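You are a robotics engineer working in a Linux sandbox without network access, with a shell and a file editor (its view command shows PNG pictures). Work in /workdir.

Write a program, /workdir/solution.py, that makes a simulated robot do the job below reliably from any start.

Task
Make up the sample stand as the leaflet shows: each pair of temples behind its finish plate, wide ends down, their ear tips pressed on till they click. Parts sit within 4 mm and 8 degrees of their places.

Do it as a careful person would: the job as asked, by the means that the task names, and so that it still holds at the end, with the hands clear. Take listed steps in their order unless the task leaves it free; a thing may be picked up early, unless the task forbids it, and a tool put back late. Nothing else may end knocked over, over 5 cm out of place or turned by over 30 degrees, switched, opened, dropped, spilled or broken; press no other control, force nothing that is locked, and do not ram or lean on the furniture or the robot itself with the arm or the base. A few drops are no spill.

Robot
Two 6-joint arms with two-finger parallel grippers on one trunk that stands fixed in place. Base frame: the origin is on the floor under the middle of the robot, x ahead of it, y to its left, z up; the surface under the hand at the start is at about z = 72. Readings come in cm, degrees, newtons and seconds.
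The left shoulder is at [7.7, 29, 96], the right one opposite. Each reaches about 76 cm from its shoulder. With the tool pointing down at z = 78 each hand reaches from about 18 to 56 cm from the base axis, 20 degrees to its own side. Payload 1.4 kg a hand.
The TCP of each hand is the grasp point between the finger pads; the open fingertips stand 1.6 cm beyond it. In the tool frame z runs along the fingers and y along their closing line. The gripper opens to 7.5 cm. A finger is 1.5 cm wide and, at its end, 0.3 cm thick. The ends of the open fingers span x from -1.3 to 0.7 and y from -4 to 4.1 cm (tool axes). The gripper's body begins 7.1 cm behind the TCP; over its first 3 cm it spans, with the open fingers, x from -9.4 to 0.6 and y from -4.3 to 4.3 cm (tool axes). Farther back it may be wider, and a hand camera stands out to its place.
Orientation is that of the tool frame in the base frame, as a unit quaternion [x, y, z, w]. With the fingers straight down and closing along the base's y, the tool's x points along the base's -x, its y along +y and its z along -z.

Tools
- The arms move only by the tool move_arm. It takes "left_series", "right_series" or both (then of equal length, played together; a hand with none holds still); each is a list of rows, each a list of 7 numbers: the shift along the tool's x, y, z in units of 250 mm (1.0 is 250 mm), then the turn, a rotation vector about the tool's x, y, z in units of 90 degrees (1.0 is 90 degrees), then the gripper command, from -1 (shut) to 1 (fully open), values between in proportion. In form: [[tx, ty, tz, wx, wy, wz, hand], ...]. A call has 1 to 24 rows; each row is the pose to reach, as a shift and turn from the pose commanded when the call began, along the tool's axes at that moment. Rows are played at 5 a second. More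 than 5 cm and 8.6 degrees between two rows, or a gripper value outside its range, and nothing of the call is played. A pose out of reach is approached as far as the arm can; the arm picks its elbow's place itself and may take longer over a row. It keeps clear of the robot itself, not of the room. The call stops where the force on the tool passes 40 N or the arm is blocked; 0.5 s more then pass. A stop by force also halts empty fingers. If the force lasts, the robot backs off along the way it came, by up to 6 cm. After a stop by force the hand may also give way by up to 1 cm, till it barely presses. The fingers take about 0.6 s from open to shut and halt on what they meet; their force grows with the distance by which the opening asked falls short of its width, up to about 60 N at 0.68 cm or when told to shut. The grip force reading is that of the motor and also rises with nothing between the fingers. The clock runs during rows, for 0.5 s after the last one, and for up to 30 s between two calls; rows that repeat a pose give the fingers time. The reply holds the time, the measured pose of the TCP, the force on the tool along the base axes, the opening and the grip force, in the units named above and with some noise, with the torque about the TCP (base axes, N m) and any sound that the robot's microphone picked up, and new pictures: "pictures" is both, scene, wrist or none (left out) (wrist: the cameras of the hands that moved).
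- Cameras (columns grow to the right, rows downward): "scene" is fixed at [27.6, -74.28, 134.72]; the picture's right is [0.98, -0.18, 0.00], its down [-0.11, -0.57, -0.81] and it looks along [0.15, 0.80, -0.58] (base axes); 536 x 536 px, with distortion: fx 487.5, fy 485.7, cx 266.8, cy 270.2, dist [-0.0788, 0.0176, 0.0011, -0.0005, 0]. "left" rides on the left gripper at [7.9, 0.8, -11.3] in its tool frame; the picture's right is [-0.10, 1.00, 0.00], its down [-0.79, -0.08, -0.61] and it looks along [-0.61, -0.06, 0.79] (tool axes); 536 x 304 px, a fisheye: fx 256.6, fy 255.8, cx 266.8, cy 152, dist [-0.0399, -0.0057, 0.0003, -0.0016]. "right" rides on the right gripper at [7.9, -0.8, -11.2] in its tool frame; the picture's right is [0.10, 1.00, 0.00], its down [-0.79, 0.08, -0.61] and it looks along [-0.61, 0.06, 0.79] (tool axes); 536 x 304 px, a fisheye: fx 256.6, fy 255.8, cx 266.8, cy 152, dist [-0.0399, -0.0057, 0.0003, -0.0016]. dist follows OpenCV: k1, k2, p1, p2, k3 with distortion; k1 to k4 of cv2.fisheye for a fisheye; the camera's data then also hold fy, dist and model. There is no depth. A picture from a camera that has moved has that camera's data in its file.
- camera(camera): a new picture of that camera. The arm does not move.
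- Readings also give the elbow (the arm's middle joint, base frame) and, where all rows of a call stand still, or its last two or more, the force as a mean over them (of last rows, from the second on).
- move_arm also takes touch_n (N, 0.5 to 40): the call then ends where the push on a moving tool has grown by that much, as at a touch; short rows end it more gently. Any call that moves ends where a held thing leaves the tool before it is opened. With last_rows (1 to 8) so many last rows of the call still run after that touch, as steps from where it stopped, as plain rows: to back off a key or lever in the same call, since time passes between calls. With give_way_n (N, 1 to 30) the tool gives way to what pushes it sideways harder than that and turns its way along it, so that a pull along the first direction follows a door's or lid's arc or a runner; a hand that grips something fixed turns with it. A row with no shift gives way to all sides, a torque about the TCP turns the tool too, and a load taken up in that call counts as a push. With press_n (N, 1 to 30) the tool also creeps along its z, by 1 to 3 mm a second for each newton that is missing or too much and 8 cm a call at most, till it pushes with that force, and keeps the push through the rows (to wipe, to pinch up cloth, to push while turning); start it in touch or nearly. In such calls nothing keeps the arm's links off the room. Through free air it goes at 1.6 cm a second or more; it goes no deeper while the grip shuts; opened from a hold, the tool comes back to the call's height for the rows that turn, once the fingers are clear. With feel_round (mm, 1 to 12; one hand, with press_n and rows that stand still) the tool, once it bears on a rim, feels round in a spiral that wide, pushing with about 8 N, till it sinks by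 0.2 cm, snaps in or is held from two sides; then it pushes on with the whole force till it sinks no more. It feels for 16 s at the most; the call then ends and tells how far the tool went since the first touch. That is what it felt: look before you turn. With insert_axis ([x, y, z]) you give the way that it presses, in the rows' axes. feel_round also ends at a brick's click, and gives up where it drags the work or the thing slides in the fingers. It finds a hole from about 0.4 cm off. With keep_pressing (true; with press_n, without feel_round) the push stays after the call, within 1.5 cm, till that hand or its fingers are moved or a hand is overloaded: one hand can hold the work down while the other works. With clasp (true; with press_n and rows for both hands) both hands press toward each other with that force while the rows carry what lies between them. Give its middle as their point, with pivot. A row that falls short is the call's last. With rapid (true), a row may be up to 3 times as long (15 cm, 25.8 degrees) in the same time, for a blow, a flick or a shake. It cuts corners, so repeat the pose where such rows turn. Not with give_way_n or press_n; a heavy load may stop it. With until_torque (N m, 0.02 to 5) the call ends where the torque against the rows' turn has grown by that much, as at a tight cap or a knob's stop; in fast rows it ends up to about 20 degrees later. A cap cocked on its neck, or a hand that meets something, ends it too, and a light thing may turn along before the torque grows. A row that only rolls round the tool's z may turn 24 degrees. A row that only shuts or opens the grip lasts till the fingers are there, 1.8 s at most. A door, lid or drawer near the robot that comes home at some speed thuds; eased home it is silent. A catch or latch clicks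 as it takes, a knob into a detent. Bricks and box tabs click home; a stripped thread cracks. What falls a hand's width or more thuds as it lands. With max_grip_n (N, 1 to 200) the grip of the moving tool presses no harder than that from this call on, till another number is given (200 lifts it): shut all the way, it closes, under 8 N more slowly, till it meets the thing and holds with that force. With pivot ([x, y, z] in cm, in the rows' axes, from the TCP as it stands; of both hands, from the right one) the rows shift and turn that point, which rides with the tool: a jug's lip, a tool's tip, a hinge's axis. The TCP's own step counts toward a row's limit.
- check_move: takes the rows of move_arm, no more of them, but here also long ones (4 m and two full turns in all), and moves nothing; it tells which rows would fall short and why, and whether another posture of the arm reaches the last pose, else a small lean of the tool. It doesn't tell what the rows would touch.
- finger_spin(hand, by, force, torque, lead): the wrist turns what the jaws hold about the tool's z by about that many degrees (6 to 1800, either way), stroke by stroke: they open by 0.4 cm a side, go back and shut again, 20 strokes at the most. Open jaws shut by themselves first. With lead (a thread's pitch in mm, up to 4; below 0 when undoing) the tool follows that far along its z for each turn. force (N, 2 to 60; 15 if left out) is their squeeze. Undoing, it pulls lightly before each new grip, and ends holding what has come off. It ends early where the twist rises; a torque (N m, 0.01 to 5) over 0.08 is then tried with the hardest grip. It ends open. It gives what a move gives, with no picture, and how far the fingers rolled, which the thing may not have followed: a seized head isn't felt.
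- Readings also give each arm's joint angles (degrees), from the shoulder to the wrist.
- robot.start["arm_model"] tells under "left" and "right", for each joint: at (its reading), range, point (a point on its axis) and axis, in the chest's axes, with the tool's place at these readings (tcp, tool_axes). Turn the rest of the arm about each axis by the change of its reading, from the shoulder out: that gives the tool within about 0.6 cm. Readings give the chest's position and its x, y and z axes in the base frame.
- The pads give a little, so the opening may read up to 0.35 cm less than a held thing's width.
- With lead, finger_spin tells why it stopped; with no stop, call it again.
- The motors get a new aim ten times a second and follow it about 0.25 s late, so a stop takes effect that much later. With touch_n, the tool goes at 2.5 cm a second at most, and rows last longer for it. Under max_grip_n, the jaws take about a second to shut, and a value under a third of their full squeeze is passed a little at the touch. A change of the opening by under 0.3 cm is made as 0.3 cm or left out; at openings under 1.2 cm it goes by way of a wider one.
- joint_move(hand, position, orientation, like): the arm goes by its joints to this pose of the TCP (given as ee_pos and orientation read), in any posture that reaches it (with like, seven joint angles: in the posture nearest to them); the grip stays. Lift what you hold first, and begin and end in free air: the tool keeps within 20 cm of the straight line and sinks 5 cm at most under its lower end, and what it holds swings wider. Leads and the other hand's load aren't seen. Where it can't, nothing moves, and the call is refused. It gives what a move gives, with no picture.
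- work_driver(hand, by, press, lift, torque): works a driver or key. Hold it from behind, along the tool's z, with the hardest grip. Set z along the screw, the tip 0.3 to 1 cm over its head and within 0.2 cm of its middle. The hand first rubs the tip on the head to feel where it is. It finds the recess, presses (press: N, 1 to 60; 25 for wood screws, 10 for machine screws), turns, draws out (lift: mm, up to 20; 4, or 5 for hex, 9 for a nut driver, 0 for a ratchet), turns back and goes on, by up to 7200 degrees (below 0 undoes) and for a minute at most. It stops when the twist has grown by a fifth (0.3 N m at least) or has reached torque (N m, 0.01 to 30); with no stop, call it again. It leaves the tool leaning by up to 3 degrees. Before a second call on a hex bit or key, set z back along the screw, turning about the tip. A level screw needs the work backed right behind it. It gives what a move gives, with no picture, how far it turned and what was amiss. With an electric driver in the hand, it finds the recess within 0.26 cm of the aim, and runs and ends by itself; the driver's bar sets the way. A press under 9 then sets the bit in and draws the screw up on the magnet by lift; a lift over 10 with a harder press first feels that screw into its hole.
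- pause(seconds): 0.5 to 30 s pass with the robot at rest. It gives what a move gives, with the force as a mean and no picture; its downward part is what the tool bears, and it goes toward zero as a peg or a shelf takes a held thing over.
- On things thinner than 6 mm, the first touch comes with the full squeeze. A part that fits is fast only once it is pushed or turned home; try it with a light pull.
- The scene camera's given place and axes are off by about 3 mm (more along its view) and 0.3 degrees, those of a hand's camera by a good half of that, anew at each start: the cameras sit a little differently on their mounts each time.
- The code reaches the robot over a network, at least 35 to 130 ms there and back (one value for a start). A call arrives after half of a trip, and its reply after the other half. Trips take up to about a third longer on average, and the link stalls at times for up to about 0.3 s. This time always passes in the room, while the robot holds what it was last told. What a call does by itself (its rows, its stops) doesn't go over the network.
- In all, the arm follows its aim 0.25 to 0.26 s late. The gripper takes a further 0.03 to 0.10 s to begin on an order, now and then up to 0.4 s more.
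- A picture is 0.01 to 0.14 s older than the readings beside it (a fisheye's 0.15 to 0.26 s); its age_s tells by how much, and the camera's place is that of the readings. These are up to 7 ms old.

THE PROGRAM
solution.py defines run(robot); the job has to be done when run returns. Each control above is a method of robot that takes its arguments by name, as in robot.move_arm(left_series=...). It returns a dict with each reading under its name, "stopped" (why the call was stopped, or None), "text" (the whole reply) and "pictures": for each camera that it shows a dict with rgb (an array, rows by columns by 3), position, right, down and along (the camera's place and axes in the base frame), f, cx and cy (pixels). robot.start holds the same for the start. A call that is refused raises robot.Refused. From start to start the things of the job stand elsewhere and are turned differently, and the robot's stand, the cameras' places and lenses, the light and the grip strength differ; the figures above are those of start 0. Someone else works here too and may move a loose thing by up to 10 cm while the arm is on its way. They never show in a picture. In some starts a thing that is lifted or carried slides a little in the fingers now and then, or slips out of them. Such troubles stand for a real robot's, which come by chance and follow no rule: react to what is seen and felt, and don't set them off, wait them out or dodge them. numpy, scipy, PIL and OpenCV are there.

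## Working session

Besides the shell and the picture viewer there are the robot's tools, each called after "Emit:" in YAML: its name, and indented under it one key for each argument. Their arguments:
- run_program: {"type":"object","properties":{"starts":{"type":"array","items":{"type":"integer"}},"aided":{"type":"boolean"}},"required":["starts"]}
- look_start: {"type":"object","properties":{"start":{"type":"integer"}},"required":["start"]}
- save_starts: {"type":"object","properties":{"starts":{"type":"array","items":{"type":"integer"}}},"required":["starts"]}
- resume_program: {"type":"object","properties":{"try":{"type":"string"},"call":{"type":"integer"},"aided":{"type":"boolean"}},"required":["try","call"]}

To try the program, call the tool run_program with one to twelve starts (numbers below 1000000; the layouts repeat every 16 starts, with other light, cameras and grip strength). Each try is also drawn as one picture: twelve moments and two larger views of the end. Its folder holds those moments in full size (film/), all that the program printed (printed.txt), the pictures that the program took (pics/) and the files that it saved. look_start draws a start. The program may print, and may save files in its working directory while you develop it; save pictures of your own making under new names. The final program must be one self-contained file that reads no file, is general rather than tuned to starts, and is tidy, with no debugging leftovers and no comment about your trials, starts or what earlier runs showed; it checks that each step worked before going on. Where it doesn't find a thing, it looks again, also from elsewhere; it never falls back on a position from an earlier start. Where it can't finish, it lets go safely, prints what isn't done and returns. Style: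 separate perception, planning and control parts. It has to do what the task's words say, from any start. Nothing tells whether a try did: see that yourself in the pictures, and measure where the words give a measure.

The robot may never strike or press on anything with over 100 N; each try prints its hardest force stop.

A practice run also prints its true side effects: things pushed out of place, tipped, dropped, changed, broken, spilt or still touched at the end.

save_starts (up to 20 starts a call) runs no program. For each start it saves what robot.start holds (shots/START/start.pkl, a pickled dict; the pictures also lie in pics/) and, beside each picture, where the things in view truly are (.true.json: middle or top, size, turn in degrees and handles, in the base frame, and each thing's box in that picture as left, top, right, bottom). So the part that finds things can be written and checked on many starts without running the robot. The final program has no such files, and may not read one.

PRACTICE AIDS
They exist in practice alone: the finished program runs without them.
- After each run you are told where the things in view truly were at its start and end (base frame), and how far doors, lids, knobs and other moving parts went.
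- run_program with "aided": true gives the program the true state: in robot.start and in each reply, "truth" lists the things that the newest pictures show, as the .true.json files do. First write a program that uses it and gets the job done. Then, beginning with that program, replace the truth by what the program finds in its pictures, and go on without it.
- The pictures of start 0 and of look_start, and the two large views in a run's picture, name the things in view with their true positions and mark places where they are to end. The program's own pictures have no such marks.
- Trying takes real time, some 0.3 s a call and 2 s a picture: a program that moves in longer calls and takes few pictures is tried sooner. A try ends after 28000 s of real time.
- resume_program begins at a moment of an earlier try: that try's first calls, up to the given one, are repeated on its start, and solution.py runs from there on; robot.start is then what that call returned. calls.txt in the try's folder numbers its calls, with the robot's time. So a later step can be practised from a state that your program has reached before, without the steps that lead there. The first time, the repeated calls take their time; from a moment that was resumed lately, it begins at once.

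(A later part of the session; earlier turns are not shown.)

```bash
cd /workdir && cat src/10_geometry.py src/20_vision.py
```

```text
"""Makes up the sample stand: temples, then ear tips, then finish plates.

Lengths are in cm, angles in degrees, poses are 4 x 4 matrices in the base frame.
"""
import contextlib
import functools
import itertools

import cv2
import numpy as np
from scipy.optimize import linear_sum_assignment
from scipy.spatial import ConvexHull
from scipy.spatial.distance import cdist
from scipy.spatial.transform import Rotation

# ======================================================================================
# Geometry and kinematics
# ======================================================================================

X, Y, Z = np.eye(3)
SIDES = ("left", "right")
OTHER = {"left": "right", "right": "left"}
MIRROR = {"left": -1, "right": 1}
JOINT_RANGE = np.array([[-148, 173], [-88, 118], [24, 175], [-88, 88], [2, 178], [-118, 118]], float)
UPPER_ARM = 26.4
FOREARM = np.array([24.5, 0, 6.0])
WRIST_LINK = 7.4
WRIST_TO_TCP = np.array([-4.4, 0, -16.63])
POINTING_DOWN = np.diag([-1.0, 1, -1])


def unit(v):
    return v / (np.linalg.norm(v, axis=-1, keepdims=True) + 1e-12)


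def about(axis, degrees):
    """Rotation matrix about coordinate axis 0, 1 or 2."""
    c, s = np.cos(np.radians(degrees)), np.sin(np.radians(degrees))
    i, j = (axis + 1) % 3, (axis + 2) % 3
    m = np.eye(3)
    m[i, i], m[i, j], m[j, i], m[j, j] = c, -s, s, c
    return m


def turn(vector):
    return cv2.Rodrigues(np.radians(np.asarray(vector, float)))[0]


def turn_of(matrix):
    return Rotation.from_matrix(matrix[:3, :3]).as_rotvec(degrees=True)


def pose(position=(0, 0, 0), rotation=None):
    m = np.eye(4)
    m[:3, 3] = position
    if rotation is not None:
        m[:3, :3] = rotation
    return m


HALF_TURN = pose(rotation=about(2, 180))


def inverse(m):
    return pose(-m[:3, 3] @ m[:3, :3], m[:3, :3].T)


def apply(m, points):
    return np.asarray(points, float) @ m[:3, :3].T + m[:3, 3]


def raised(m, height):
    return pose(height * Z) @ m


def heading(m):
    return np.degrees(np.arctan2(m[1, 0], m[0, 0]))


def corners(low, high):
    return np.array(list(itertools.product(*zip(low, high))), float)


def shoulder(side):
    return np.array([6, -30.0 * MIRROR[side], 96])


def chain(side, q):
    """The tool's pose, and a point on and the direction of each joint's axis."""
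    s = MIRROR[side]
    r1 = about(2, s * q[0])
    r2 = r1 @ about(1, q[1])
    r3 = r2 @ about(1, q[2] - 90)
    r4 = r3 @ about(1, q[3] - 90)
    r6 = r4 @ about(0, -s * (q[4] - 90)) @ about(2, -s * q[5])
    base = shoulder(side)
    upper = base + 2 * r1[:, 0]
    elbow = upper + UPPER_ARM * r2[:, 2]
    fore = elbow + r3 @ FOREARM
    wrist = fore - WRIST_LINK * r4[:, 2]
    tool = pose(wrist + r6 @ WRIST_TO_TCP, r6 @ POINTING_DOWN)
    axes = [s * Z, r1[:, 1], r1[:, 1], r1[:, 1], -s * r4[:, 0], -s * r6[:, 2]]
    return tool, np.array([base, upper, elbow, fore, wrist, wrist]), np.array(axes)


def forward(side, q):
    return chain(side, q)[0]


def jacobian(side, q, point):
    """Shift (cm) of a point of the tool, and the tool's turn, for a degree at each joint."""
    _, points, axes = chain(side, q)
    return np.vstack([np.radians(np.cross(axes, point - points)).T, axes.T])


def joints_for(side, tool):
    """Joint angles that give this pose of the tool, or None beyond the arm's length."""
    s = MIRROR[side]
    r6 = tool[:3, :3] @ POINTING_DOWN
    wrist = tool[:3, 3] - r6 @ WRIST_TO_TCP - shoulder(side)
    swing = np.degrees(np.arctan2(wrist[1], wrist[0]))
    m = about(2, -swing) @ r6
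    lean = np.arctan2(m[0, 2], m[2, 2])
    out = np.hypot(wrist[0], wrist[1]) + WRIST_LINK * np.sin(lean) - 2
    up = wrist[2] + WRIST_LINK * np.cos(lean)
    fore = np.linalg.norm(FOREARM)
    cosine = (out ** 2 + up ** 2 - UPPER_ARM ** 2 - fore ** 2) / (2 * UPPER_ARM * fore)
    if abs(cosine) > 1:
        return None
    bend = np.arccos(cosine)
    q2 = np.degrees(np.arctan2(out, up) - np.arctan2(fore * np.sin(bend), UPPER_ARM + fore * cosine))
    q3 = np.degrees(bend + np.arctan2(FOREARM[2], FOREARM[0]))
    q5 = 90 + s * np.degrees(np.arcsin(np.clip(m[1, 2], -1, 1)))
    q6 = -s * np.degrees(np.arctan2(m[1, 0], m[1, 1]))
    return np.array([s * swing, q2, q3, np.degrees(lean) - q2 - q3 + 180, q5, q6])


def joint_room(q):
    """Degrees left to the nearest joint limit."""
    return -np.inf if q is None else min((q - JOINT_RANGE[:, 0]).min(), (JOINT_RANGE[:, 1] - q).min())


def gripper_pieces(opening):
    """The gripper as convex pieces (their corners) in the tool frame."""
    pieces = []
    for s in (1, -1):
        def ring(back, z, thickness):
            return [(x, s * (opening / 2 + y), z) for x in (back, 0.6) for y in (0, thickness)]
        rings = [ring(-0.55, 1.6, 0.28), ring(-2.9, -0.7, 0.68), ring(-5.3, -3, 1.56),
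                 ring(-9.7, -4.6, 2.2) + ring(-9.7, -6, 2.5)]
        pieces += [np.array(a + b) for a, b in zip(rings, rings[1:])]
    return pieces + [corners((-10, -4.3, -8.3), (0.6, 4.3, -6)), corners((-7.4, -3, -20), (-1.4, 3, -8.3)),
                     corners((6.4, -2.4, -13.5), (9.6, 2.4, -9.8)), corners((-2, -1.5, -13), (7, 1.5, -11))]

# ======================================================================================
# Perception: pictures, shapes and their edges
# ======================================================================================

CAMERA_MOUNT = {"left": pose((7.90, 0.77, -11.24), turn((-28.46, -31.38, 91.79))),
                "right": pose((7.90, -0.77, -11.22), turn((-30.58, -27.73, 81.12)))}
OPPONENTS = np.array([[1 / 3, 1, 0], [1 / 3, -1, -1], [1 / 3, 0, 1]], np.float32)


class Picture:
    """A picture with its lens. Colours are given as logarithms: brightness, redness and blueness."""

    def __init__(self, name, data):
        self.name = name
        self.rgb = np.asarray(data["rgb"])
        u, _, v = np.linalg.svd(np.column_stack([data["right"], data["down"], data["along"]]))
        self.stated_pose = pose(data["position"], u @ v)
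        self.focal = np.array([data["f"], data["fy"]])
        self.centre = np.array([data["cx"], data["cy"]])
        self.distortion = np.array(data["dist"])
        self.fisheye = data["model"] == "fisheye"
        self.smooth = cv2.GaussianBlur(self.rgb.astype(np.float32), (0, 0), 0.55)
        self.grey = np.array([4.6, 0, 0])

    def project(self, points):
        """Pixels of points given in the camera's frame."""
        k = self.distortion
        if self.fisheye:
            radius = np.hypot(points[..., 0], points[..., 1]) + 1e-9
            angle = np.minimum(np.arctan2(radius, points[..., 2]), 1.4)
            plane = points[..., :2] * (angle * np.polyval([*k[::-1], 1], angle ** 2) / radius)[..., None]
        else:
            x, y = np.moveaxis(np.clip(points[..., :2] / np.maximum(points[..., 2:], 1e-3), -2, 2), -1, 0)
            r2 = x * x + y * y
            gain = 1 + r2 * (k[0] + r2 * (k[1] + r2 * k[4]))
            plane = np.stack([x * gain + 2 * k[2] * x * y + k[3] * (r2 + 2 * x * x),
                              y * gain + 2 * k[3] * x * y + k[2] * (r2 + 2 * y * y)], -1)
        return plane * self.focal + self.centre

    def inside(self, pixels, margin=3):
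        size = np.array(self.rgb.shape[1::-1])
        within = ((pixels >= margin) & (pixels <= size - 1 - margin)).all(-1)
        if self.fisheye:
            within &= np.linalg.norm(pixels - self.centre, axis=-1) < 1.01 * self.focal[0] - margin
        return within

    def rgb_at(self, pixels):
        flat = np.ascontiguousarray(pixels, np.float32).reshape(len(pixels), -1, 2)
        values = cv2.remap(self.smooth, flat, None, cv2.INTER_LINEAR, borderMode=cv2.BORDER_REPLICATE)
        return values.reshape(*pixels.shape[:-1], 3)

    def colours_of(self, rgb):
        """Colours relative to the table's grey."""
        colours = np.log(rgb + 18) @ OPPONENTS
        colours[..., 0] = np.log(rgb @ OPPONENTS[:, 0] + 18)
        return colours - self.grey.astype(np.float32)

    def at(self, pixels):
        return self.colours_of(self.rgb_at(pixels))


CREASE, OUTLINE, SHAFT, END = range(4)
EDGE = np.dtype([("point", float, 3), ("along", float, 3), ("outward", float, 3), ("half", float), ("kind", int)])


def edges_of(point, along, outward, half, kind):
    edges = np.zeros(len(point), EDGE)
    edges["point"], edges["along"], edges["outward"] = point, along, outward
    edges["half"], edges["kind"] = half, kind
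    return edges


class Solid:
    """A convex piece, for hiding and for clearance."""

    def __init__(self, points):
        hull = ConvexHull(points)
        self.points = hull.points[hull.vertices]
        self.planes = np.unique(hull.equations.round(5), axis=0)
        self.filling = np.array([(a + b) / 2 for a, b in itertools.combinations_with_replacement(self.points, 2)])

    def distance(self, points):
        """Never more than the true distance; below zero inside."""
        return (points @ self.planes[:, :3].T + self.planes[:, 3]).max(-1)

    def hides(self, eye, points, margin):
        start = self.planes[:, :3] @ eye + self.planes[:, 3] - margin
        slope = (points - eye) @ self.planes[:, :3].T
        crossing = -start / np.where(np.abs(slope) < 1e-9, 1e-9, slope)
        enters = np.where(slope < 0, crossing, 0).max(1)
        leaves = np.where(slope >= 0, crossing, 1).min(1)
        return np.maximum(enters, 0) < np.minimum(leaves, 1)


class Prism:
    """A y-z outline (counter-clockwise) drawn along x. Its pieces are the corners of each convex part."""

    def __init__(self, outline, length, pieces=None, spacing=0.35, padding=0):
        ring = np.array([(0, y, z) for y, z in outline], float)
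        normals = unit(np.cross(np.roll(ring, -1, 0) - ring, X))
        half = X * length / 2
        self.solids = [Solid(np.vstack([ring[piece] - half, ring[piece] + half])) for piece in pieces or [slice(None)]]
        lines, surface = [], []
        for i, (a, b) in enumerate(zip(ring, np.roll(ring, -1, 0))):
            lines += [(a - half, a + half, normals[i - 1], normals[i]),
                      (a - half, b - half, -X, normals[i]), (a + half, b + half, X, normals[i])]
            rows, columns = (2 + int(span / (2.5 * spacing)) for span in (np.linalg.norm(b - a), length))
            if normals[i, 2] > -0.5:
                surface += [np.linspace(p - half, p + half, columns) for p in np.linspace(a, b, rows)]
        self.spheres = np.pad(np.vstack(surface), ((0, 0), (0, 1)), constant_values=padding)
        rows = []
        for a, b, first, second in lines:
            count = max(1, int(np.linalg.norm(b - a) / spacing))
            rows += [(a + (b - a) * (k + 0.5) / count, unit(b - a), first, second) for k in range(count)]
        self.samples = np.array(rows)

    def edges(self, eye):
        point, along, first, second = np.moveaxis(self.samples, 1, 0)
        sight = unit(eye - point)
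        facing = np.column_stack([(sight * first).sum(1), (sight * second).sum(1)])
        kind = np.where(facing.min(1) > 0, CREASE, OUTLINE)
        return edges_of(point, along, first + second, 0, kind)[facing.max(1) > 0]


def block(length, depth, height, foot=0.0, spacing=0.35):
    back = depth / 2
    return Prism([(-back, foot), (back, foot), (back, height), (-back, height)], length, spacing=spacing)


class Rod:
    """A slim part along z, given by rows of height, half width and half thickness."""

    def __init__(self, sections, squareness):
        self.sections = np.array(sections, float)
        angle = np.radians(np.arange(0, 360, 15))
        ring = np.column_stack([np.cos(angle), np.sin(angle)])
        self.ring = np.sign(ring) * np.abs(ring) ** (2 / squareness)
        self.points = np.array([(a * x, b * y, z) for z, a, b in sections for x, y in self.ring])
        self.solids = [Solid(corners(self.points.min(0), self.points.max(0)))]
        z, half = self.sections.T[:2]
        heights = np.linspace(0.2, z[-1] - 0.3, int(z[-1] / 0.5))
        self.spheres = np.column_stack([heights[:, None] * Z, np.interp(heights, z, half)])

    def edges(self, eye):
        z, a, b = self.sections.T
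        heights = np.arange(0.3, z[-1] - 0.45, 0.25)
        across = unit(np.cross(Z, eye))
        radii = np.column_stack([np.interp(heights, z, a), np.interp(heights, z, b)])
        half = ((radii * across[:2]) @ self.ring.T).max(1)
        found = [edges_of(heights[:, None] * Z, Z, across, half, SHAFT)]
        for height, way, width in ((0, -Z, half[0]), (z[-1], Z, half[-1])):
            outward = unit(np.cross(np.cross(height * Z - eye, way), height * Z - eye))
            point = self.points[np.argmax(self.points @ outward)]
            found.append(edges_of([point - (point @ across) * across], across, outward, width, END))
        return np.concatenate(found)


class OpenFingers:
    """The outline of the fully open fingers, as their own camera sees it."""

    solids = []

    def __init__(self):
        inner = [(-0.55, 3.72, 1.6), (-5.3, 4.12, -3)]
        outer = [(0.6, 4.02, 1.6), (0.6, 4.2, 0.3), (0.6, 4.5, -0.9), (0.6, 5.31, -3)]
        found = []
        for side, (line, way) in itertools.product((1, -1), ((inner, -1), (outer, 1))):
            line = np.array(line) * (1, side, 1)
            for a, b in zip(line, line[1:]):
                points = np.linspace(a, b, int(np.linalg.norm(b - a) / 0.25))[1:]
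                found.append(edges_of(points, unit(b - a), way * side * Y, 0, OUTLINE))
        self.outline = np.concatenate(found)

    def edges(self, eye):
        return self.outline


# Shades of each colour: brightness, redness and blueness against the table's grey, then the spread of each.
# Metal also mirrors the stand, and pales in glare.
COLOURS = {
    "grey": [(0.3, 0, 0, 0.6, 0.07, 0.07)],
    "white": [(0.75, 0.02, 0, 0.22, 0.07, 0.07)],
    "tan": [(0.1, 0.14, -0.19, 0.6, 0.06, 0.08)],
    "gold": [(0.1, 0.23, -0.66, 0.5, 0.08, 0.2), (0.9, 0.02, -0.4, 0.2, 0.07, 0.17)],
    "nickel": [(0.35, 0.03, -0.01, 0.5, 0.05, 0.05), (0.3, 0.1, -0.12, 0.15, 0.03, 0.03)],
    "copper": [(-0.05, 0.54, -0.32, 0.5, 0.15, 0.12), (0.75, 0.3, -0.28, 0.2, 0.12, 0.1)],
    "black": [(-0.95, 0.03, 0.05, 0.33, 0.08, 0.08)],
    "brown": [(-0.45, 0.43, -0.2, 0.42, 0.14, 0.13)],
    "blue": [(-0.1, -0.36, 0.6, 0.5, 0.15, 0.16)],
    "green": [(-0.4, -0.68, -0.37, 0.45, 0.22, 0.13)],
    "red": [(-0.15, 1.08, -0.02, 0.45, 0.2, 0.1)],
}


def likeness(colours, name):
    """From 0 to 1: how well colours fit the named one."""
    if name not in COLOURS:
        return np.ones(colours.shape[:-1])
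    misfit = np.min([(((colours - shade[:3]) / shade[3:]) ** 2).sum(-1) for shade in COLOURS[name]], 0)
    return 1 / (1 + misfit ** 2 / 25)


PROFILE_STEP = 0.5
CANDIDATES = 4


def edge_candidates(picture, pixels, normals, half, kind, colour, reach):
    """Searches along each normal. Gives the shifts (pixels) of the likeliest edges and their worth."""
    pad = 14
    shifts = np.arange(-np.ceil(reach.max()) - pad, np.ceil(reach.max()) + pad + 0.1, PROFILE_STEP)
    tangents = normals[:, ::-1] * (1, -1)
    line = pixels[:, None] + shifts[:, None] * normals[:, None]

    def beside(distance):
        return picture.rgb_at(line + (distance * tangents)[:, None])

    def moved(values, distance):
        steps = np.round(np.broadcast_to(distance, len(values)) / PROFILE_STEP).astype(int)
        index = np.clip(np.arange(len(shifts)) + steps[:, None], 0, len(shifts) - 1)
        return values[np.arange(len(values))[:, None], index]

    smear = np.where(kind == END, 0.3 * half, 1.2)[:, None]
    rgb = (beside(-smear) + beside(0 * smear) + beside(smear)) / 3
    profile = picture.colours_of(rgb)
    change = moved(profile, -1) - moved(profile, 1)
    strength = np.linalg.norm(change, axis=2)
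    slope = np.linalg.norm((moved(rgb, -1) - moved(rgb, 1)) @ OPPONENTS, axis=2)  # logarithms would shift edges to the dark
    alike = likeness(profile, colour)
    if (kind >= SHAFT).any():
        width = np.maximum(half, 1.2)
        rising, falling = -moved(change, -width), moved(change, width)
        closed = (unit(rising) * unit(falling)).sum(2)
        flanks = np.stack([profile - picture.colours_of(beside(way * (half + 2.5)[:, None])) for way in (1, -1)])
        ridge = np.linalg.norm(flanks, axis=3).min(0)
        within, beyond = (sum(moved(ridge, way * d) for d in (1.5, 3, 4.5)) / 3 for way in (-1, 1))
        shaft = (kind == SHAFT)[:, None]
        ground = (moved(rgb, -half - 2) + moved(rgb, half + 2)) / 2
        cover = np.clip(np.tanh(0.85 * half), 0.45, 1)[:, None, None]  # blur mixes a thin shaft with its ground
        unmixed = likeness(picture.colours_of(np.maximum(ground + (rgb - ground) / cover, 0).astype(np.float32)), colour)
        trust = np.where(shaft, np.maximum(alike, unmixed) * np.clip(1.2 + closed, 0.2, 1),
                         moved(alike, -2.5) * np.clip(1.3 - 1.3 * beyond / (within + 1e-3), 0, 1))
        strength, slope = (np.where(shaft, np.sqrt(moved(one, -width) * moved(one, width)), one) for one in (strength, slope))
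    else:
        trust = np.maximum(moved(alike, -2), moved(alike, -1.5))
        if colour == "grey":
            differs = np.where(change[..., 0] > 0, 1, 0.5) * (0.3 + 0.7 * moved(alike, 2))
        else:
            differs = np.where(moved(alike, 2.5) <= trust, 1, 0.4)
        trust = trust * np.where((kind == OUTLINE)[:, None], differs, 0.7)
    before, after = moved(slope, -PROFILE_STEP), moved(slope, PROFILE_STEP)
    peak = (slope >= before) & (slope > after) & (np.abs(shifts) <= reach[:, None])
    worth = peak * trust * strength ** 2 / (strength ** 2 + 0.06 ** 2)
    exact = shifts + PROFILE_STEP * np.clip((before - after) / (2 * (before - 2 * slope + after) - 1e-9), -1, 1)
    best = np.argsort(-worth, axis=1)[:, :CANDIDATES]
    return np.take_along_axis(exact, best, 1), np.take_along_axis(worth, best, 1)


def best_shift(model, shifts, worth, noise, random):
    """Finds z, a priori standard normal, for which model @ z meets the most candidates.

    Gives z and the weight that each edge has in it.
    """
    def votes(z, blur):
        gaps = shifts - (z @ model.T)[..., None]
        return worth * np.exp(-0.5 * (gaps / blur) ** 2)

    def score(z, blur):
        return (votes(z, blur).max(-1) / noise ** 2).sum(-1) - 0.5 * (z ** 2).sum(-1)

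    size = model.shape[1]
    spread = np.sqrt((model ** 2).sum(1).mean())
    blurs = np.geomspace(max(0.3 * spread, 1.2), 0.6, 7)
    starts = np.zeros((1, size))
    if spread > 1:
        trials = 1.3 * random.standard_normal((int(min(1500, 150 * spread)), size))
        scores = np.concatenate([score(batch, blurs[0]) for batch in np.array_split(trials, 10)])
        starts = np.vstack([starts, trials[np.argsort(-scores)[:12]]])
    z = starts
    for blur in np.repeat(blurs, 2):
        vote = votes(z, blur)
        total = vote.sum(-1) + 1e-12
        weight = total / (total + 0.25) / noise ** 2 / max(1, blur) ** 2
        aim = (vote * shifts).sum(-1) / total
        normal = np.eye(size) + (model.T * weight[:, None]) @ model
        z = np.linalg.solve(normal, ((weight * aim) @ model)[..., None])[..., 0]
    best = np.argmax(score(z, 0.8))
    return z[best], weight[best], votes(z[best], 0.8).max(-1)
```

```bash
cd /workdir && cat src/22_belief.py src/24_world.py
```

```text
# ======================================================================================
# Perception: where things are, and how sure that is
# ======================================================================================

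def twists_at(place):
    """For a shift along and a turn about each axis of a pose: the shift of the base origin and the turn (radians)."""
    axes = place[:3, :3].T
    spins = np.radians(axes)
    return np.block([[axes, np.zeros((3, 3))], [np.cross(place[:3, 3], spins), spins]])


class Frame:
    """A pose relative to a parent, with six numbers in the belief for its error."""

    def __init__(self, belief, local, parent=None, shape=None, colour=None):
        self.local, self.parent, self.shape, self.colour = local, parent, shape, colour
        self.index = slice(6 * len(belief.frames), 6 * len(belief.frames) + 6)
        belief.frames.append(self)
        belief.covariance = np.pad(belief.covariance, (0, 6))

    @property
    def world(self):
        return self.local if self.parent is None else self.parent.world @ self.local

    def correct(self, error):
        self.local = self.local @ pose(error[:3], turn(error[3:]))

    def twists(self):
        return twists_at(self.world)

    def lineage(self):
        return [self] + (self.parent.lineage() if self.parent else [])


class ToolFrame(Frame):
    """A hand's true pose: its reading, corrected by an offset at each joint."""

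    def __init__(self, belief, side, base):
        super().__init__(belief, np.eye(4), base)
        self.side, self.offsets, self.joints, self.opening = side, np.zeros(6), np.zeros(6), 7.5

    def correct(self, error):
        self.offsets = self.offsets + error
        self.local = forward(self.side, self.joints + self.offsets)

    def twists(self):
        _, points, axes = chain(self.side, self.joints + self.offsets)
        spins = np.radians(axes)
        return np.hstack([np.cross(apply(self.parent.world, points), spins), spins])


class Support:
    """How well a picture bears out a frame's edges, from 0 to 1."""

    def __init__(self, view, votes):
        self.count, self.mean = len(votes), votes.mean()
        groups = [votes[view["lengthwise"] == way] for way in (True, False)]
        self.weakest = min([group.mean() for group in groups if len(group) >= 20], default=self.mean)


class Belief:
    """All frames and the covariance of their errors, improved by fitting edges in pictures."""

    def __init__(self):
        self.frames = []
        self.covariance = np.zeros((0, 0))
        self.random = np.random.default_rng(0)

    def doubt(self, frame, spread):
        self.covariance[frame.index, frame.index] += np.diag(np.square(spread))

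    def doubt_about(self, frame, place, spread):
        """Allows for shifts along and turns about the axes of another pose."""
        model = np.linalg.solve(twists_at(frame.world).T, twists_at(place).T) * spread
        self.covariance[frame.index, frame.index] += model @ model.T

    def forget(self, frame, spread):
        self.covariance[frame.index, :] = self.covariance[:, frame.index] = 0
        self.doubt(frame, spread)

    def correct(self, error):
        for frame in self.frames:
            frame.correct(error[frame.index])

    def snapshot(self):
        return self.covariance.copy(), [dict(vars(frame)) for frame in self.frames]

    def restore(self, snapshot):
        self.covariance = snapshot[0].copy()
        for frame, state in zip(self.frames, snapshot[1]):
            vars(frame).update(state)

    def relative_twists(self, frame, reference):
        """How every error moves a frame against another one."""
        twists = np.zeros((len(self.covariance), 6))
        for sign, start in ((1, frame), (-1, reference)):
            for link in start.lineage() if start else []:
                twists[link.index] += sign * link.twists()
        return twists

    def sensitivity(self, frame, reference, points, directions):
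        """How every error moves points of a frame along directions, against the reference."""
        return np.hstack([directions, np.cross(points, directions)]) @ self.relative_twists(frame, reference).T

    def observe(self, model, gaps, noise):
        """Takes in plain measurements: model @ error = gaps."""
        shared = self.covariance @ model.T
        gain = shared @ np.linalg.inv(model @ shared + np.diag(np.broadcast_to(noise, len(gaps)) ** 2))
        self.covariance -= gain @ shared.T
        self.correct(gain @ gaps)

    def reparent(self, frame, parent):
        """Keeps a frame where it is, but has it ride on another one from now on."""
        change = np.eye(len(self.covariance))
        change[frame.index] = np.linalg.solve(frame.twists().T, self.relative_twists(frame, parent).T)
        self.covariance = change @ self.covariance @ change.T
        frame.local, frame.parent = inverse(parent.world) @ frame.world, parent

    def visible_edges(self, picture, camera, frame, screens):
        """A frame's edges in view: their pixels, normals, half widths, kinds and sensitivities."""
        eye, world = camera.world, frame.world
        edges = frame.shape.edges(apply(inverse(world), eye[:3, 3]))
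        points = apply(world, edges["point"])
        shown = picture.inside(picture.project(apply(inverse(eye), points)), 5)
        for owner, place, solids, margin in screens:
            if shown.any() and not (owner is frame and isinstance(frame.shape, Rod)):
                local = apply(inverse(place), np.vstack([eye[:3, 3], points[shown]]))
                near = -0.02 if owner in (frame, frame.parent) else margin
                shown[shown] = ~np.any([solid.hides(local[0], local[1:], near) for solid in solids], 0)
        edges, points = edges[shown], points[shown]
        nudged = picture.project(apply(inverse(eye), points + 0.01 * np.vstack([np.zeros(3), np.eye(3)])[:, None]))
        pixels, slopes = nudged[0], np.moveaxis(nudged[1:] - nudged[0], 0, 2) / 0.01
        along, outward = (np.einsum("nij,nj->ni", slopes, edges[key] @ world[:3, :3].T) for key in ("along", "outward"))
        normals = unit(along[:, ::-1] * (1, -1))
        across = (normals * outward).sum(1)
        normals *= np.where(across < 0, -1, 1)[:, None]
        half = edges["half"] * np.where(edges["kind"] == END, np.linalg.norm(along, axis=1), np.abs(across))
        model = self.sensitivity(frame, camera, points, np.einsum("ni,nij->nj", normals, slopes))
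        density = np.clip(np.linalg.norm(along, axis=1) * 0.3 / 4, 0.02, 1)
        noise = np.where(edges["kind"] == END, 0.45, 0.9 / np.sqrt(density))
        return dict(pixels=pixels, normals=normals, half=half, kind=edges["kind"], model=model, noise=noise,
                    lengthwise=np.abs(edges["along"][:, 0]) > 0.7)

    def match(self, picture, camera, frames, screens, widest):
        """One round of edge search. Gives the error found, what it takes off the covariance, and the support."""
        views = [(frame, self.visible_edges(picture, camera, frame, screens)) for frame in frames]
        views = [(frame, view) for frame, view in views if len(view["kind"]) >= 4]
        if not views:
            return 0 * self.covariance[0], 0, {}
        values, vectors = np.linalg.eigh(self.covariance)
        root = vectors * np.sqrt(np.maximum(values, 0))
        found = []
        for frame, view in views:
            reach = np.clip(2 + 3.5 * np.linalg.norm(view["model"] @ root, axis=1), 2.5, widest)
            found.append(edge_candidates(picture, view["pixels"], view["normals"], view["half"], view["kind"],
                                         frame.colour, reach))
        model, noise = (np.concatenate([view[key] for _, view in views]) for key in ("model", "noise"))
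        shifts, worth = (np.vstack(column) for column in zip(*found))
        model = model @ root
        values, vectors = np.linalg.eigh(model.T @ model)
        basis = vectors[:, values > min(0.02, values[-1] / 2)][:, -24:]
        model, root = model @ basis, root @ basis
        z, weight, support = best_shift(model, shifts, worth, noise, self.random)
        identity = np.eye(len(z))
        gained = root @ (identity - np.linalg.inv(identity + (model.T * weight) @ model)) @ root.T
        parts = np.split(support, np.cumsum([len(view["kind"]) for _, view in views])[:-1])
        return root @ z, gained, {frame: Support(view, part) for (frame, view), part in zip(views, parts)}

# ======================================================================================
# Perception: the things of the job
# ======================================================================================

TABLE = 72.0
FINISHES = ("gold", "nickel", "copper", "black")
TIP_FOR = dict(zip(FINISHES, ("brown", "blue", "green", "red")))
COLUMN = dict(zip(FINISHES, (-10.8, -3.6, 3.6, 10.8)))
ROW = 2.6
LOWER_TIER, UPPER_TIER = 2.8, 3.8
STAND_SIZE = (29.2, 10.4)
BEVEL = 0.15  # the stand's lowest strip lies in its own shadow
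STAND_SHAPE = Prism([(-5.2, BEVEL), (5.2, BEVEL), (5.2, UPPER_TIER), (0, UPPER_TIER), (0, LOWER_TIER), (-5.2, LOWER_TIER)],
                    29.2, [[0, 1, 4, 5], [1, 2, 3, 4]])
LEAFLET_SHAPE = Prism([(0, 0), (15, 0), (15, 25.8)], 42.4, spacing=0.8, padding=1.2)
RACK_FLOOR = 1.2
TIP_DEPTH = 2.45
TOPPLING = 1.3  # beyond about this lean a temple rests on its slot's rim, and creeps on
PAD = np.array([-0.3, 0, 0.5])
EIGHT_HOLES = list(itertools.product((-4.8, -1.6, 1.6, 4.8), (-2, 2)))


class Trouble(Exception):
    """A step did not work."""


class Gone(Trouble):
    """Fixtures are not where they were."""

    def __init__(self, fixtures):
        super().__init__(f"the {fixtures[0]} is not where it was")
        self.fixtures = fixtures


class Kind:
    """One kind of part and its rack. A part's frame is at the middle of its lower end."""

    def __init__(self, name, shape, size, colours, rack, holes, play):
        self.name, self.shape, self.colours, self.holes, self.play = name, shape, colours, holes, play
        self.width, self.thickness, self.length = size
        self.rack_size = rack
        self.facings = [np.eye(4), HALF_TURN] if isinstance(shape, Rod) else [np.eye(4)]


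TEMPLE = Kind("temple", Rod([(0, 0.3, 0.1), (6.2, 0.27, 0.1), (7.3, 0.19, 0.1), (10.2, 0.18, 0.1), (10.4, 0.07, 0.05)], 5),
              (0.6, 0.2, 10.4), 2 * FINISHES, (13.35, 8.05, 3.1), EIGHT_HOLES, (0.03, 0.03, 0.01, 1.8, 0.4, 2))
TIP = Kind("ear tip", Rod([(0, 0.37, 0.27), (2.4, 0.39, 0.28), (4.2, 0.5, 0.35), (4.8, 0.49, 0.35), (5.3, 0.35, 0.25),
                           (5.55, 0.12, 0.09)], 2.5),
           (1.0, 0.7, 5.6), 2 * tuple(TIP_FOR.values()), (13.4, 8.05, 2.45), EIGHT_HOLES, (0.02, 0.02, 0.01, 0.5, 0.5, 1))
PLATE = Kind("plate", block(4, 0.3, 3.2, spacing=0.25), (4.0, 0.3, 3.2), FINISHES, (12.5, 8.05, 1.85),
             list(itertools.product((-2.7, 2.7), (-2, 2))), (0.02, 0.02, 0.01, 0.7, 0.1, 0.4))
KINDS = (TEMPLE, TIP, PLATE)


class Fixture(Frame):
    """A thing that stands on the table: the stand, a rack or the leaflet."""

    def __init__(self, belief, name, shape, colour, kind=None):
        super().__init__(belief, np.eye(4), None, shape, colour)
        self.name, self.kind = name, kind
        self.found = self.known = False

    def __str__(self):
        return self.name


class Seat:
    """A place for a part: its pose when home, how far that lies below the mouth, and the colour that belongs there."""

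    def __init__(self, kind, frame, position, depth, colour=None):
        self.kind, self.frame, self.local, self.depth, self.colour = kind, frame, pose(position), depth, colour

    @property
    def world(self):
        return self.frame.world @ self.local

    @property
    def fixture(self):
        return self.frame.lineage()[-1]


@functools.cache
def tip_seat(temple):
    return Seat(TIP, temple, (0, 0, TEMPLE.length - TIP_DEPTH), TIP_DEPTH, TIP_FOR[temple.colour])


class Part(Frame):
    def __init__(self, belief, seat, colour):
        super().__init__(belief, seat.local, seat.frame, seat.kind.shape, colour)
        self.kind, self.seat, self.lost = seat.kind, seat, False
        belief.doubt(self, self.kind.play)

    @property
    def found(self):
        return not self.lost and all(link.found for link in self.lineage() if isinstance(link, Fixture))

    @property
    def stack(self):
        """The part, and the one that it sits on."""
        return [link for link in self.lineage() if isinstance(link, Part)]

    def __str__(self):
        return f"{self.colour} {self.kind.name}"


def lean_side(temple):
    """Toward which side of its slot a temple leans, 1 or -1; 0 if it stands on its foot."""
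    lean = -turn_of(temple.local)[0]
    return np.sign(lean) * (abs(lean) > TOPPLING)


@functools.cache
def solids_at(tenths):
    return [Solid(piece) for piece in gripper_pieces(tenths / 10)]


def gripper_solids(opening):
    return solids_at(round(10 * opening))


class World:
    """What is known of the arms, the stand, the racks and the parts."""

    def __init__(self):
        self.belief = belief = Belief()
        self.tools, self.cameras, self.greys, self.seen_from = {}, {}, {}, {}
        for side in SIDES:
            tool = self.tools[side] = ToolFrame(belief, side, Frame(belief, np.eye(4)))
            tool.shape = OpenFingers()
            self.cameras[side] = Frame(belief, CAMERA_MOUNT[side], tool)
            belief.doubt(tool.parent, (2, 0.7, 1, 0, 0, 0))
            belief.doubt(tool, (0.8, 1.3, 1.3, 3.5, 1.5, 2.3))
            belief.doubt(self.cameras[side], [0.16] * 6)
        for tool in self.tools.values():
            self.read_joints(tool.side, np.array([5, 25, 85, 70, 90, 0.0]))
            tcp = np.tile(tool.world[:3, 3], (3, 1))
            belief.observe(belief.sensitivity(tool, None, tcp, np.eye(3)), np.zeros(3), 0.6)
        self.stand = Fixture(belief, "stand", STAND_SHAPE, "tan")
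        self.leaflet = Fixture(belief, "leaflet", LEAFLET_SHAPE, "white")
        self.racks = {kind: Fixture(belief, kind.name + " rack", block(*kind.rack_size, foot=0.04), "grey", kind) for kind in KINDS}
        self.fixtures = [self.stand, *self.racks.values(), self.leaflet]
        self.seats = [Seat(kind, rack, (x, y, RACK_FLOOR), kind.rack_size[2] - RACK_FLOOR)
                      for kind, rack in self.racks.items() for x, y in kind.holes]
        colours = itertools.chain(*(kind.colours for kind in KINDS))
        self.parts = [Part(belief, seat, colour) for seat, colour in zip(self.seats, colours)]
        for finish, x in COLUMN.items():
            self.seats += [Seat(TEMPLE, self.stand, (x + offset, ROW, 2.0), UPPER_TIER - 2.0, finish) for offset in (-1.6, 1.6)]
            self.seats.append(Seat(PLATE, self.stand, (x, -ROW, 2.0), LOWER_TIER - 2.0, finish))

    @property
    def things(self):
        """The fixtures and parts whose places are known."""
        return [thing for thing in self.fixtures + self.parts if thing.found]

    def part_in(self, seat):
        return next((part for part in self.parts if part.seat is seat), None)

    def free_seats(self, kind):
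        return [seat for seat in self.seats if seat.kind is kind and not self.part_in(seat)]

    def contents(self, fixture):
        return [part for part in self.parts if fixture in part.lineage()]

    def read_joints(self, side, joints):
        self.tools[side].joints = joints
        self.tools[side].correct(np.zeros(6))

    def joints_to(self, side, place):
        """The joint readings at which the tool truly has this pose, or None."""
        tool = self.tools[side]
        joints = joints_for(side, inverse(tool.parent.world) @ place)
        return None if joints is None else joints - tool.offsets

    def tool_at(self, side, joints):
        tool = self.tools[side]
        return tool.parent.world @ forward(side, joints + tool.offsets)

    def screens(self, camera):
        """Everything that can hide an edge: owner, pose, solids and margin."""
        screens = [(thing, thing.world, thing.shape.solids, 0.08) for thing in self.things]
        for side, tool in self.tools.items():
            own = side == camera
            screens.append((tool, tool.world, gripper_solids(tool.opening)[:7 if own else None], 0.12 if own else 0.4))
        return screens

    def pixels(self, picture, points):
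        return picture.project(apply(inverse(self.cameras[picture.name].world), points))

    def in_sight(self, picture, points, margin, but=()):
        """Which points the picture shows, if anything but the given owners can hide them."""
        shown = picture.inside(self.pixels(picture, points))
        for owner, place, solids, _ in self.screens(picture.name):
            if owner not in but:
                local = apply(inverse(place), np.vstack([self.cameras[picture.name].world[:3, 3], points[shown]]))
                shown[shown] = ~np.any([solid.hides(local[0], local[1:], margin) for solid in solids], 0)
        return shown

    def colours_at(self, picture, points):
        return picture.at(self.pixels(picture, points)[:, None])[:, 0] if len(points) else np.zeros((0, 3))

    def balance(self, picture):
        """Takes the table's grey as the measure of the picture's colours."""
        points = np.array(list(itertools.product(np.arange(32, 72, 1.5), np.arange(-30, 33, 1.5), [TABLE])))
        picture.grey = self.greys.get(picture.name, picture.grey)
        colours = self.colours_at(picture, points[self.in_sight(picture, points, 0.4)])
        greyish = colours[(np.abs(colours) < (0.5, 0.12, 0.12)).all(1)]
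        if len(greyish) > 15:
            picture.grey = self.greys[picture.name] = picture.grey + np.median(greyish, 0)

    def receive(self, side, data):
        """Makes a picture ready for fitting, and allows for the arms' travel since the last one."""
        picture = Picture(side, data)
        self.read_joints(side, joints_for(side, picture.stated_pose @ inverse(CAMERA_MOUNT[side])))
        for tool in self.tools.values():
            travel = np.abs(tool.joints - self.seen_from.get(tool.side, tool.joints)).max()
            self.seen_from[tool.side] = tool.joints
            self.belief.doubt(tool, [min(0.03 + min(0.2 * travel, 0.04) + 0.008 * travel, 0.3)] * 6)
            self.belief.doubt(tool.parent, [min(0.01 + 0.003 * travel, 0.12)] * 3 + [0] * 3)
        self.balance(picture)
        return picture

    def fit(self, picture, frames, widths=(22, 5), screens=None):
        """Fits frames to a picture. Gives the support for each one in view."""
        gained, support = 0, {}
        for widest in widths:
            error, gained, support = self.belief.match(picture, self.cameras[picture.name], frames,
                                                       self.screens(picture.name) if screens is None else screens, widest)
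            self.belief.correct(error)
        self.belief.covariance -= gained
        return support

    def calibrate_mount(self, picture):
        """Finds how the camera sits on its hand from the open fingers."""
        self.fit(picture, [self.tools[picture.name]], (12, 3), [])

    def landmarks(self):
        """The stand, the racks, and the parts that stand in them without much play."""
        fixtures = [fixture for fixture in self.fixtures if fixture.found and fixture is not self.leaflet]
        return fixtures + [part for part in self.parts if part.kind is not TEMPLE and part.parent in fixtures and part.parent.known]

    def track(self, picture, subjects=(), widths=(22, 5)):
        """Fits landmarks and subjects to a picture and gives their support.

        Where a fixture near by is not borne out, nothing is taken from the picture.
        """
        before = self.belief.snapshot()
        support = self.fit(picture, list(dict.fromkeys([*self.landmarks(), *subjects])), widths)
        eye = self.cameras[picture.name].world[:3, 3]
        gone = [fixture for fixture in self.fixtures if fixture in support and support[fixture].count > 90
                and support[fixture].mean < 0.17 and np.linalg.norm(fixture.world[:3, 3] - eye) < 35]
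        if gone:
            self.belief.restore(before)
            raise Gone(gone)
        return support

    def loosen(self, fixture):
        """Allows for a fixture having been nudged."""
        self.belief.doubt(fixture, (0.06, 0.06, 0, 0, 0, 0.2))

    def expect_changes_at(self, seat):
        """Allows for what may have happened around a seat since it was last seen. Gives the parts there."""
        self.loosen(seat.fixture)
        near = [part for part in self.contents(seat.fixture) if np.linalg.norm((part.world - seat.world)[:2, 3]) < (11 if seat.kind is TIP else 5.8)]
        for part in near:
            self.stand_in(part, part.seat, turn_of(part.local) / 2)
        return sorted(near, key=lambda part: np.linalg.norm((part.world - seat.world)[:2, 3]))

    def take_into(self, part, tool):
        """Has a part ride with a hand, midway between the fingers that have shut on it."""
        self.belief.doubt(part, part.kind.play)
        self.belief.reparent(part, tool)
        part.seat = None
        self.centre_between_fingers(part)

    def centre_between_fingers(self, part):
        tool = part.parent
        point = apply(part.world, [apply(inverse(part.local), PAD)[2] * Z])
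        gap = -apply(inverse(tool.world), point)[:, 1]
        self.belief.observe(self.belief.sensitivity(part, tool, point, tool.world[None, :3, 1]), gap, 0.05)

    def rest_on(self, part, seat):
        """Takes in that a held part's foot has come down on the rim of a seat."""
        foot = part.world[None, :3, 3]
        gap = seat.depth - 0.03 - apply(inverse(seat.world), foot)[:, 2]
        self.belief.observe(self.belief.sensitivity(part, seat.frame, foot, Z[None]), gap, 0.06)

    def settle_into(self, part, seat):
        """Takes a part to stand in a seat from now on, leaning as it was last seen."""
        rotation = seat.frame.world[:3, :3].T @ part.world[:3, :3]
        lean = turn_of(rotation @ about(2, 180 * (rotation[0, 0] < 0)))
        limit = 2 * np.array(part.kind.play[3:])
        self.stand_in(part, seat, np.clip(lean, -limit, limit))

    def stand_in(self, part, seat, lean=(0, 0, 0)):
        """Takes a part to stand in a seat, with all the play that it has there."""
        part.local, part.parent, part.seat = seat.local @ pose(rotation=turn(lean)), seat.frame, seat
        self.belief.forget(part, part.kind.play)
```

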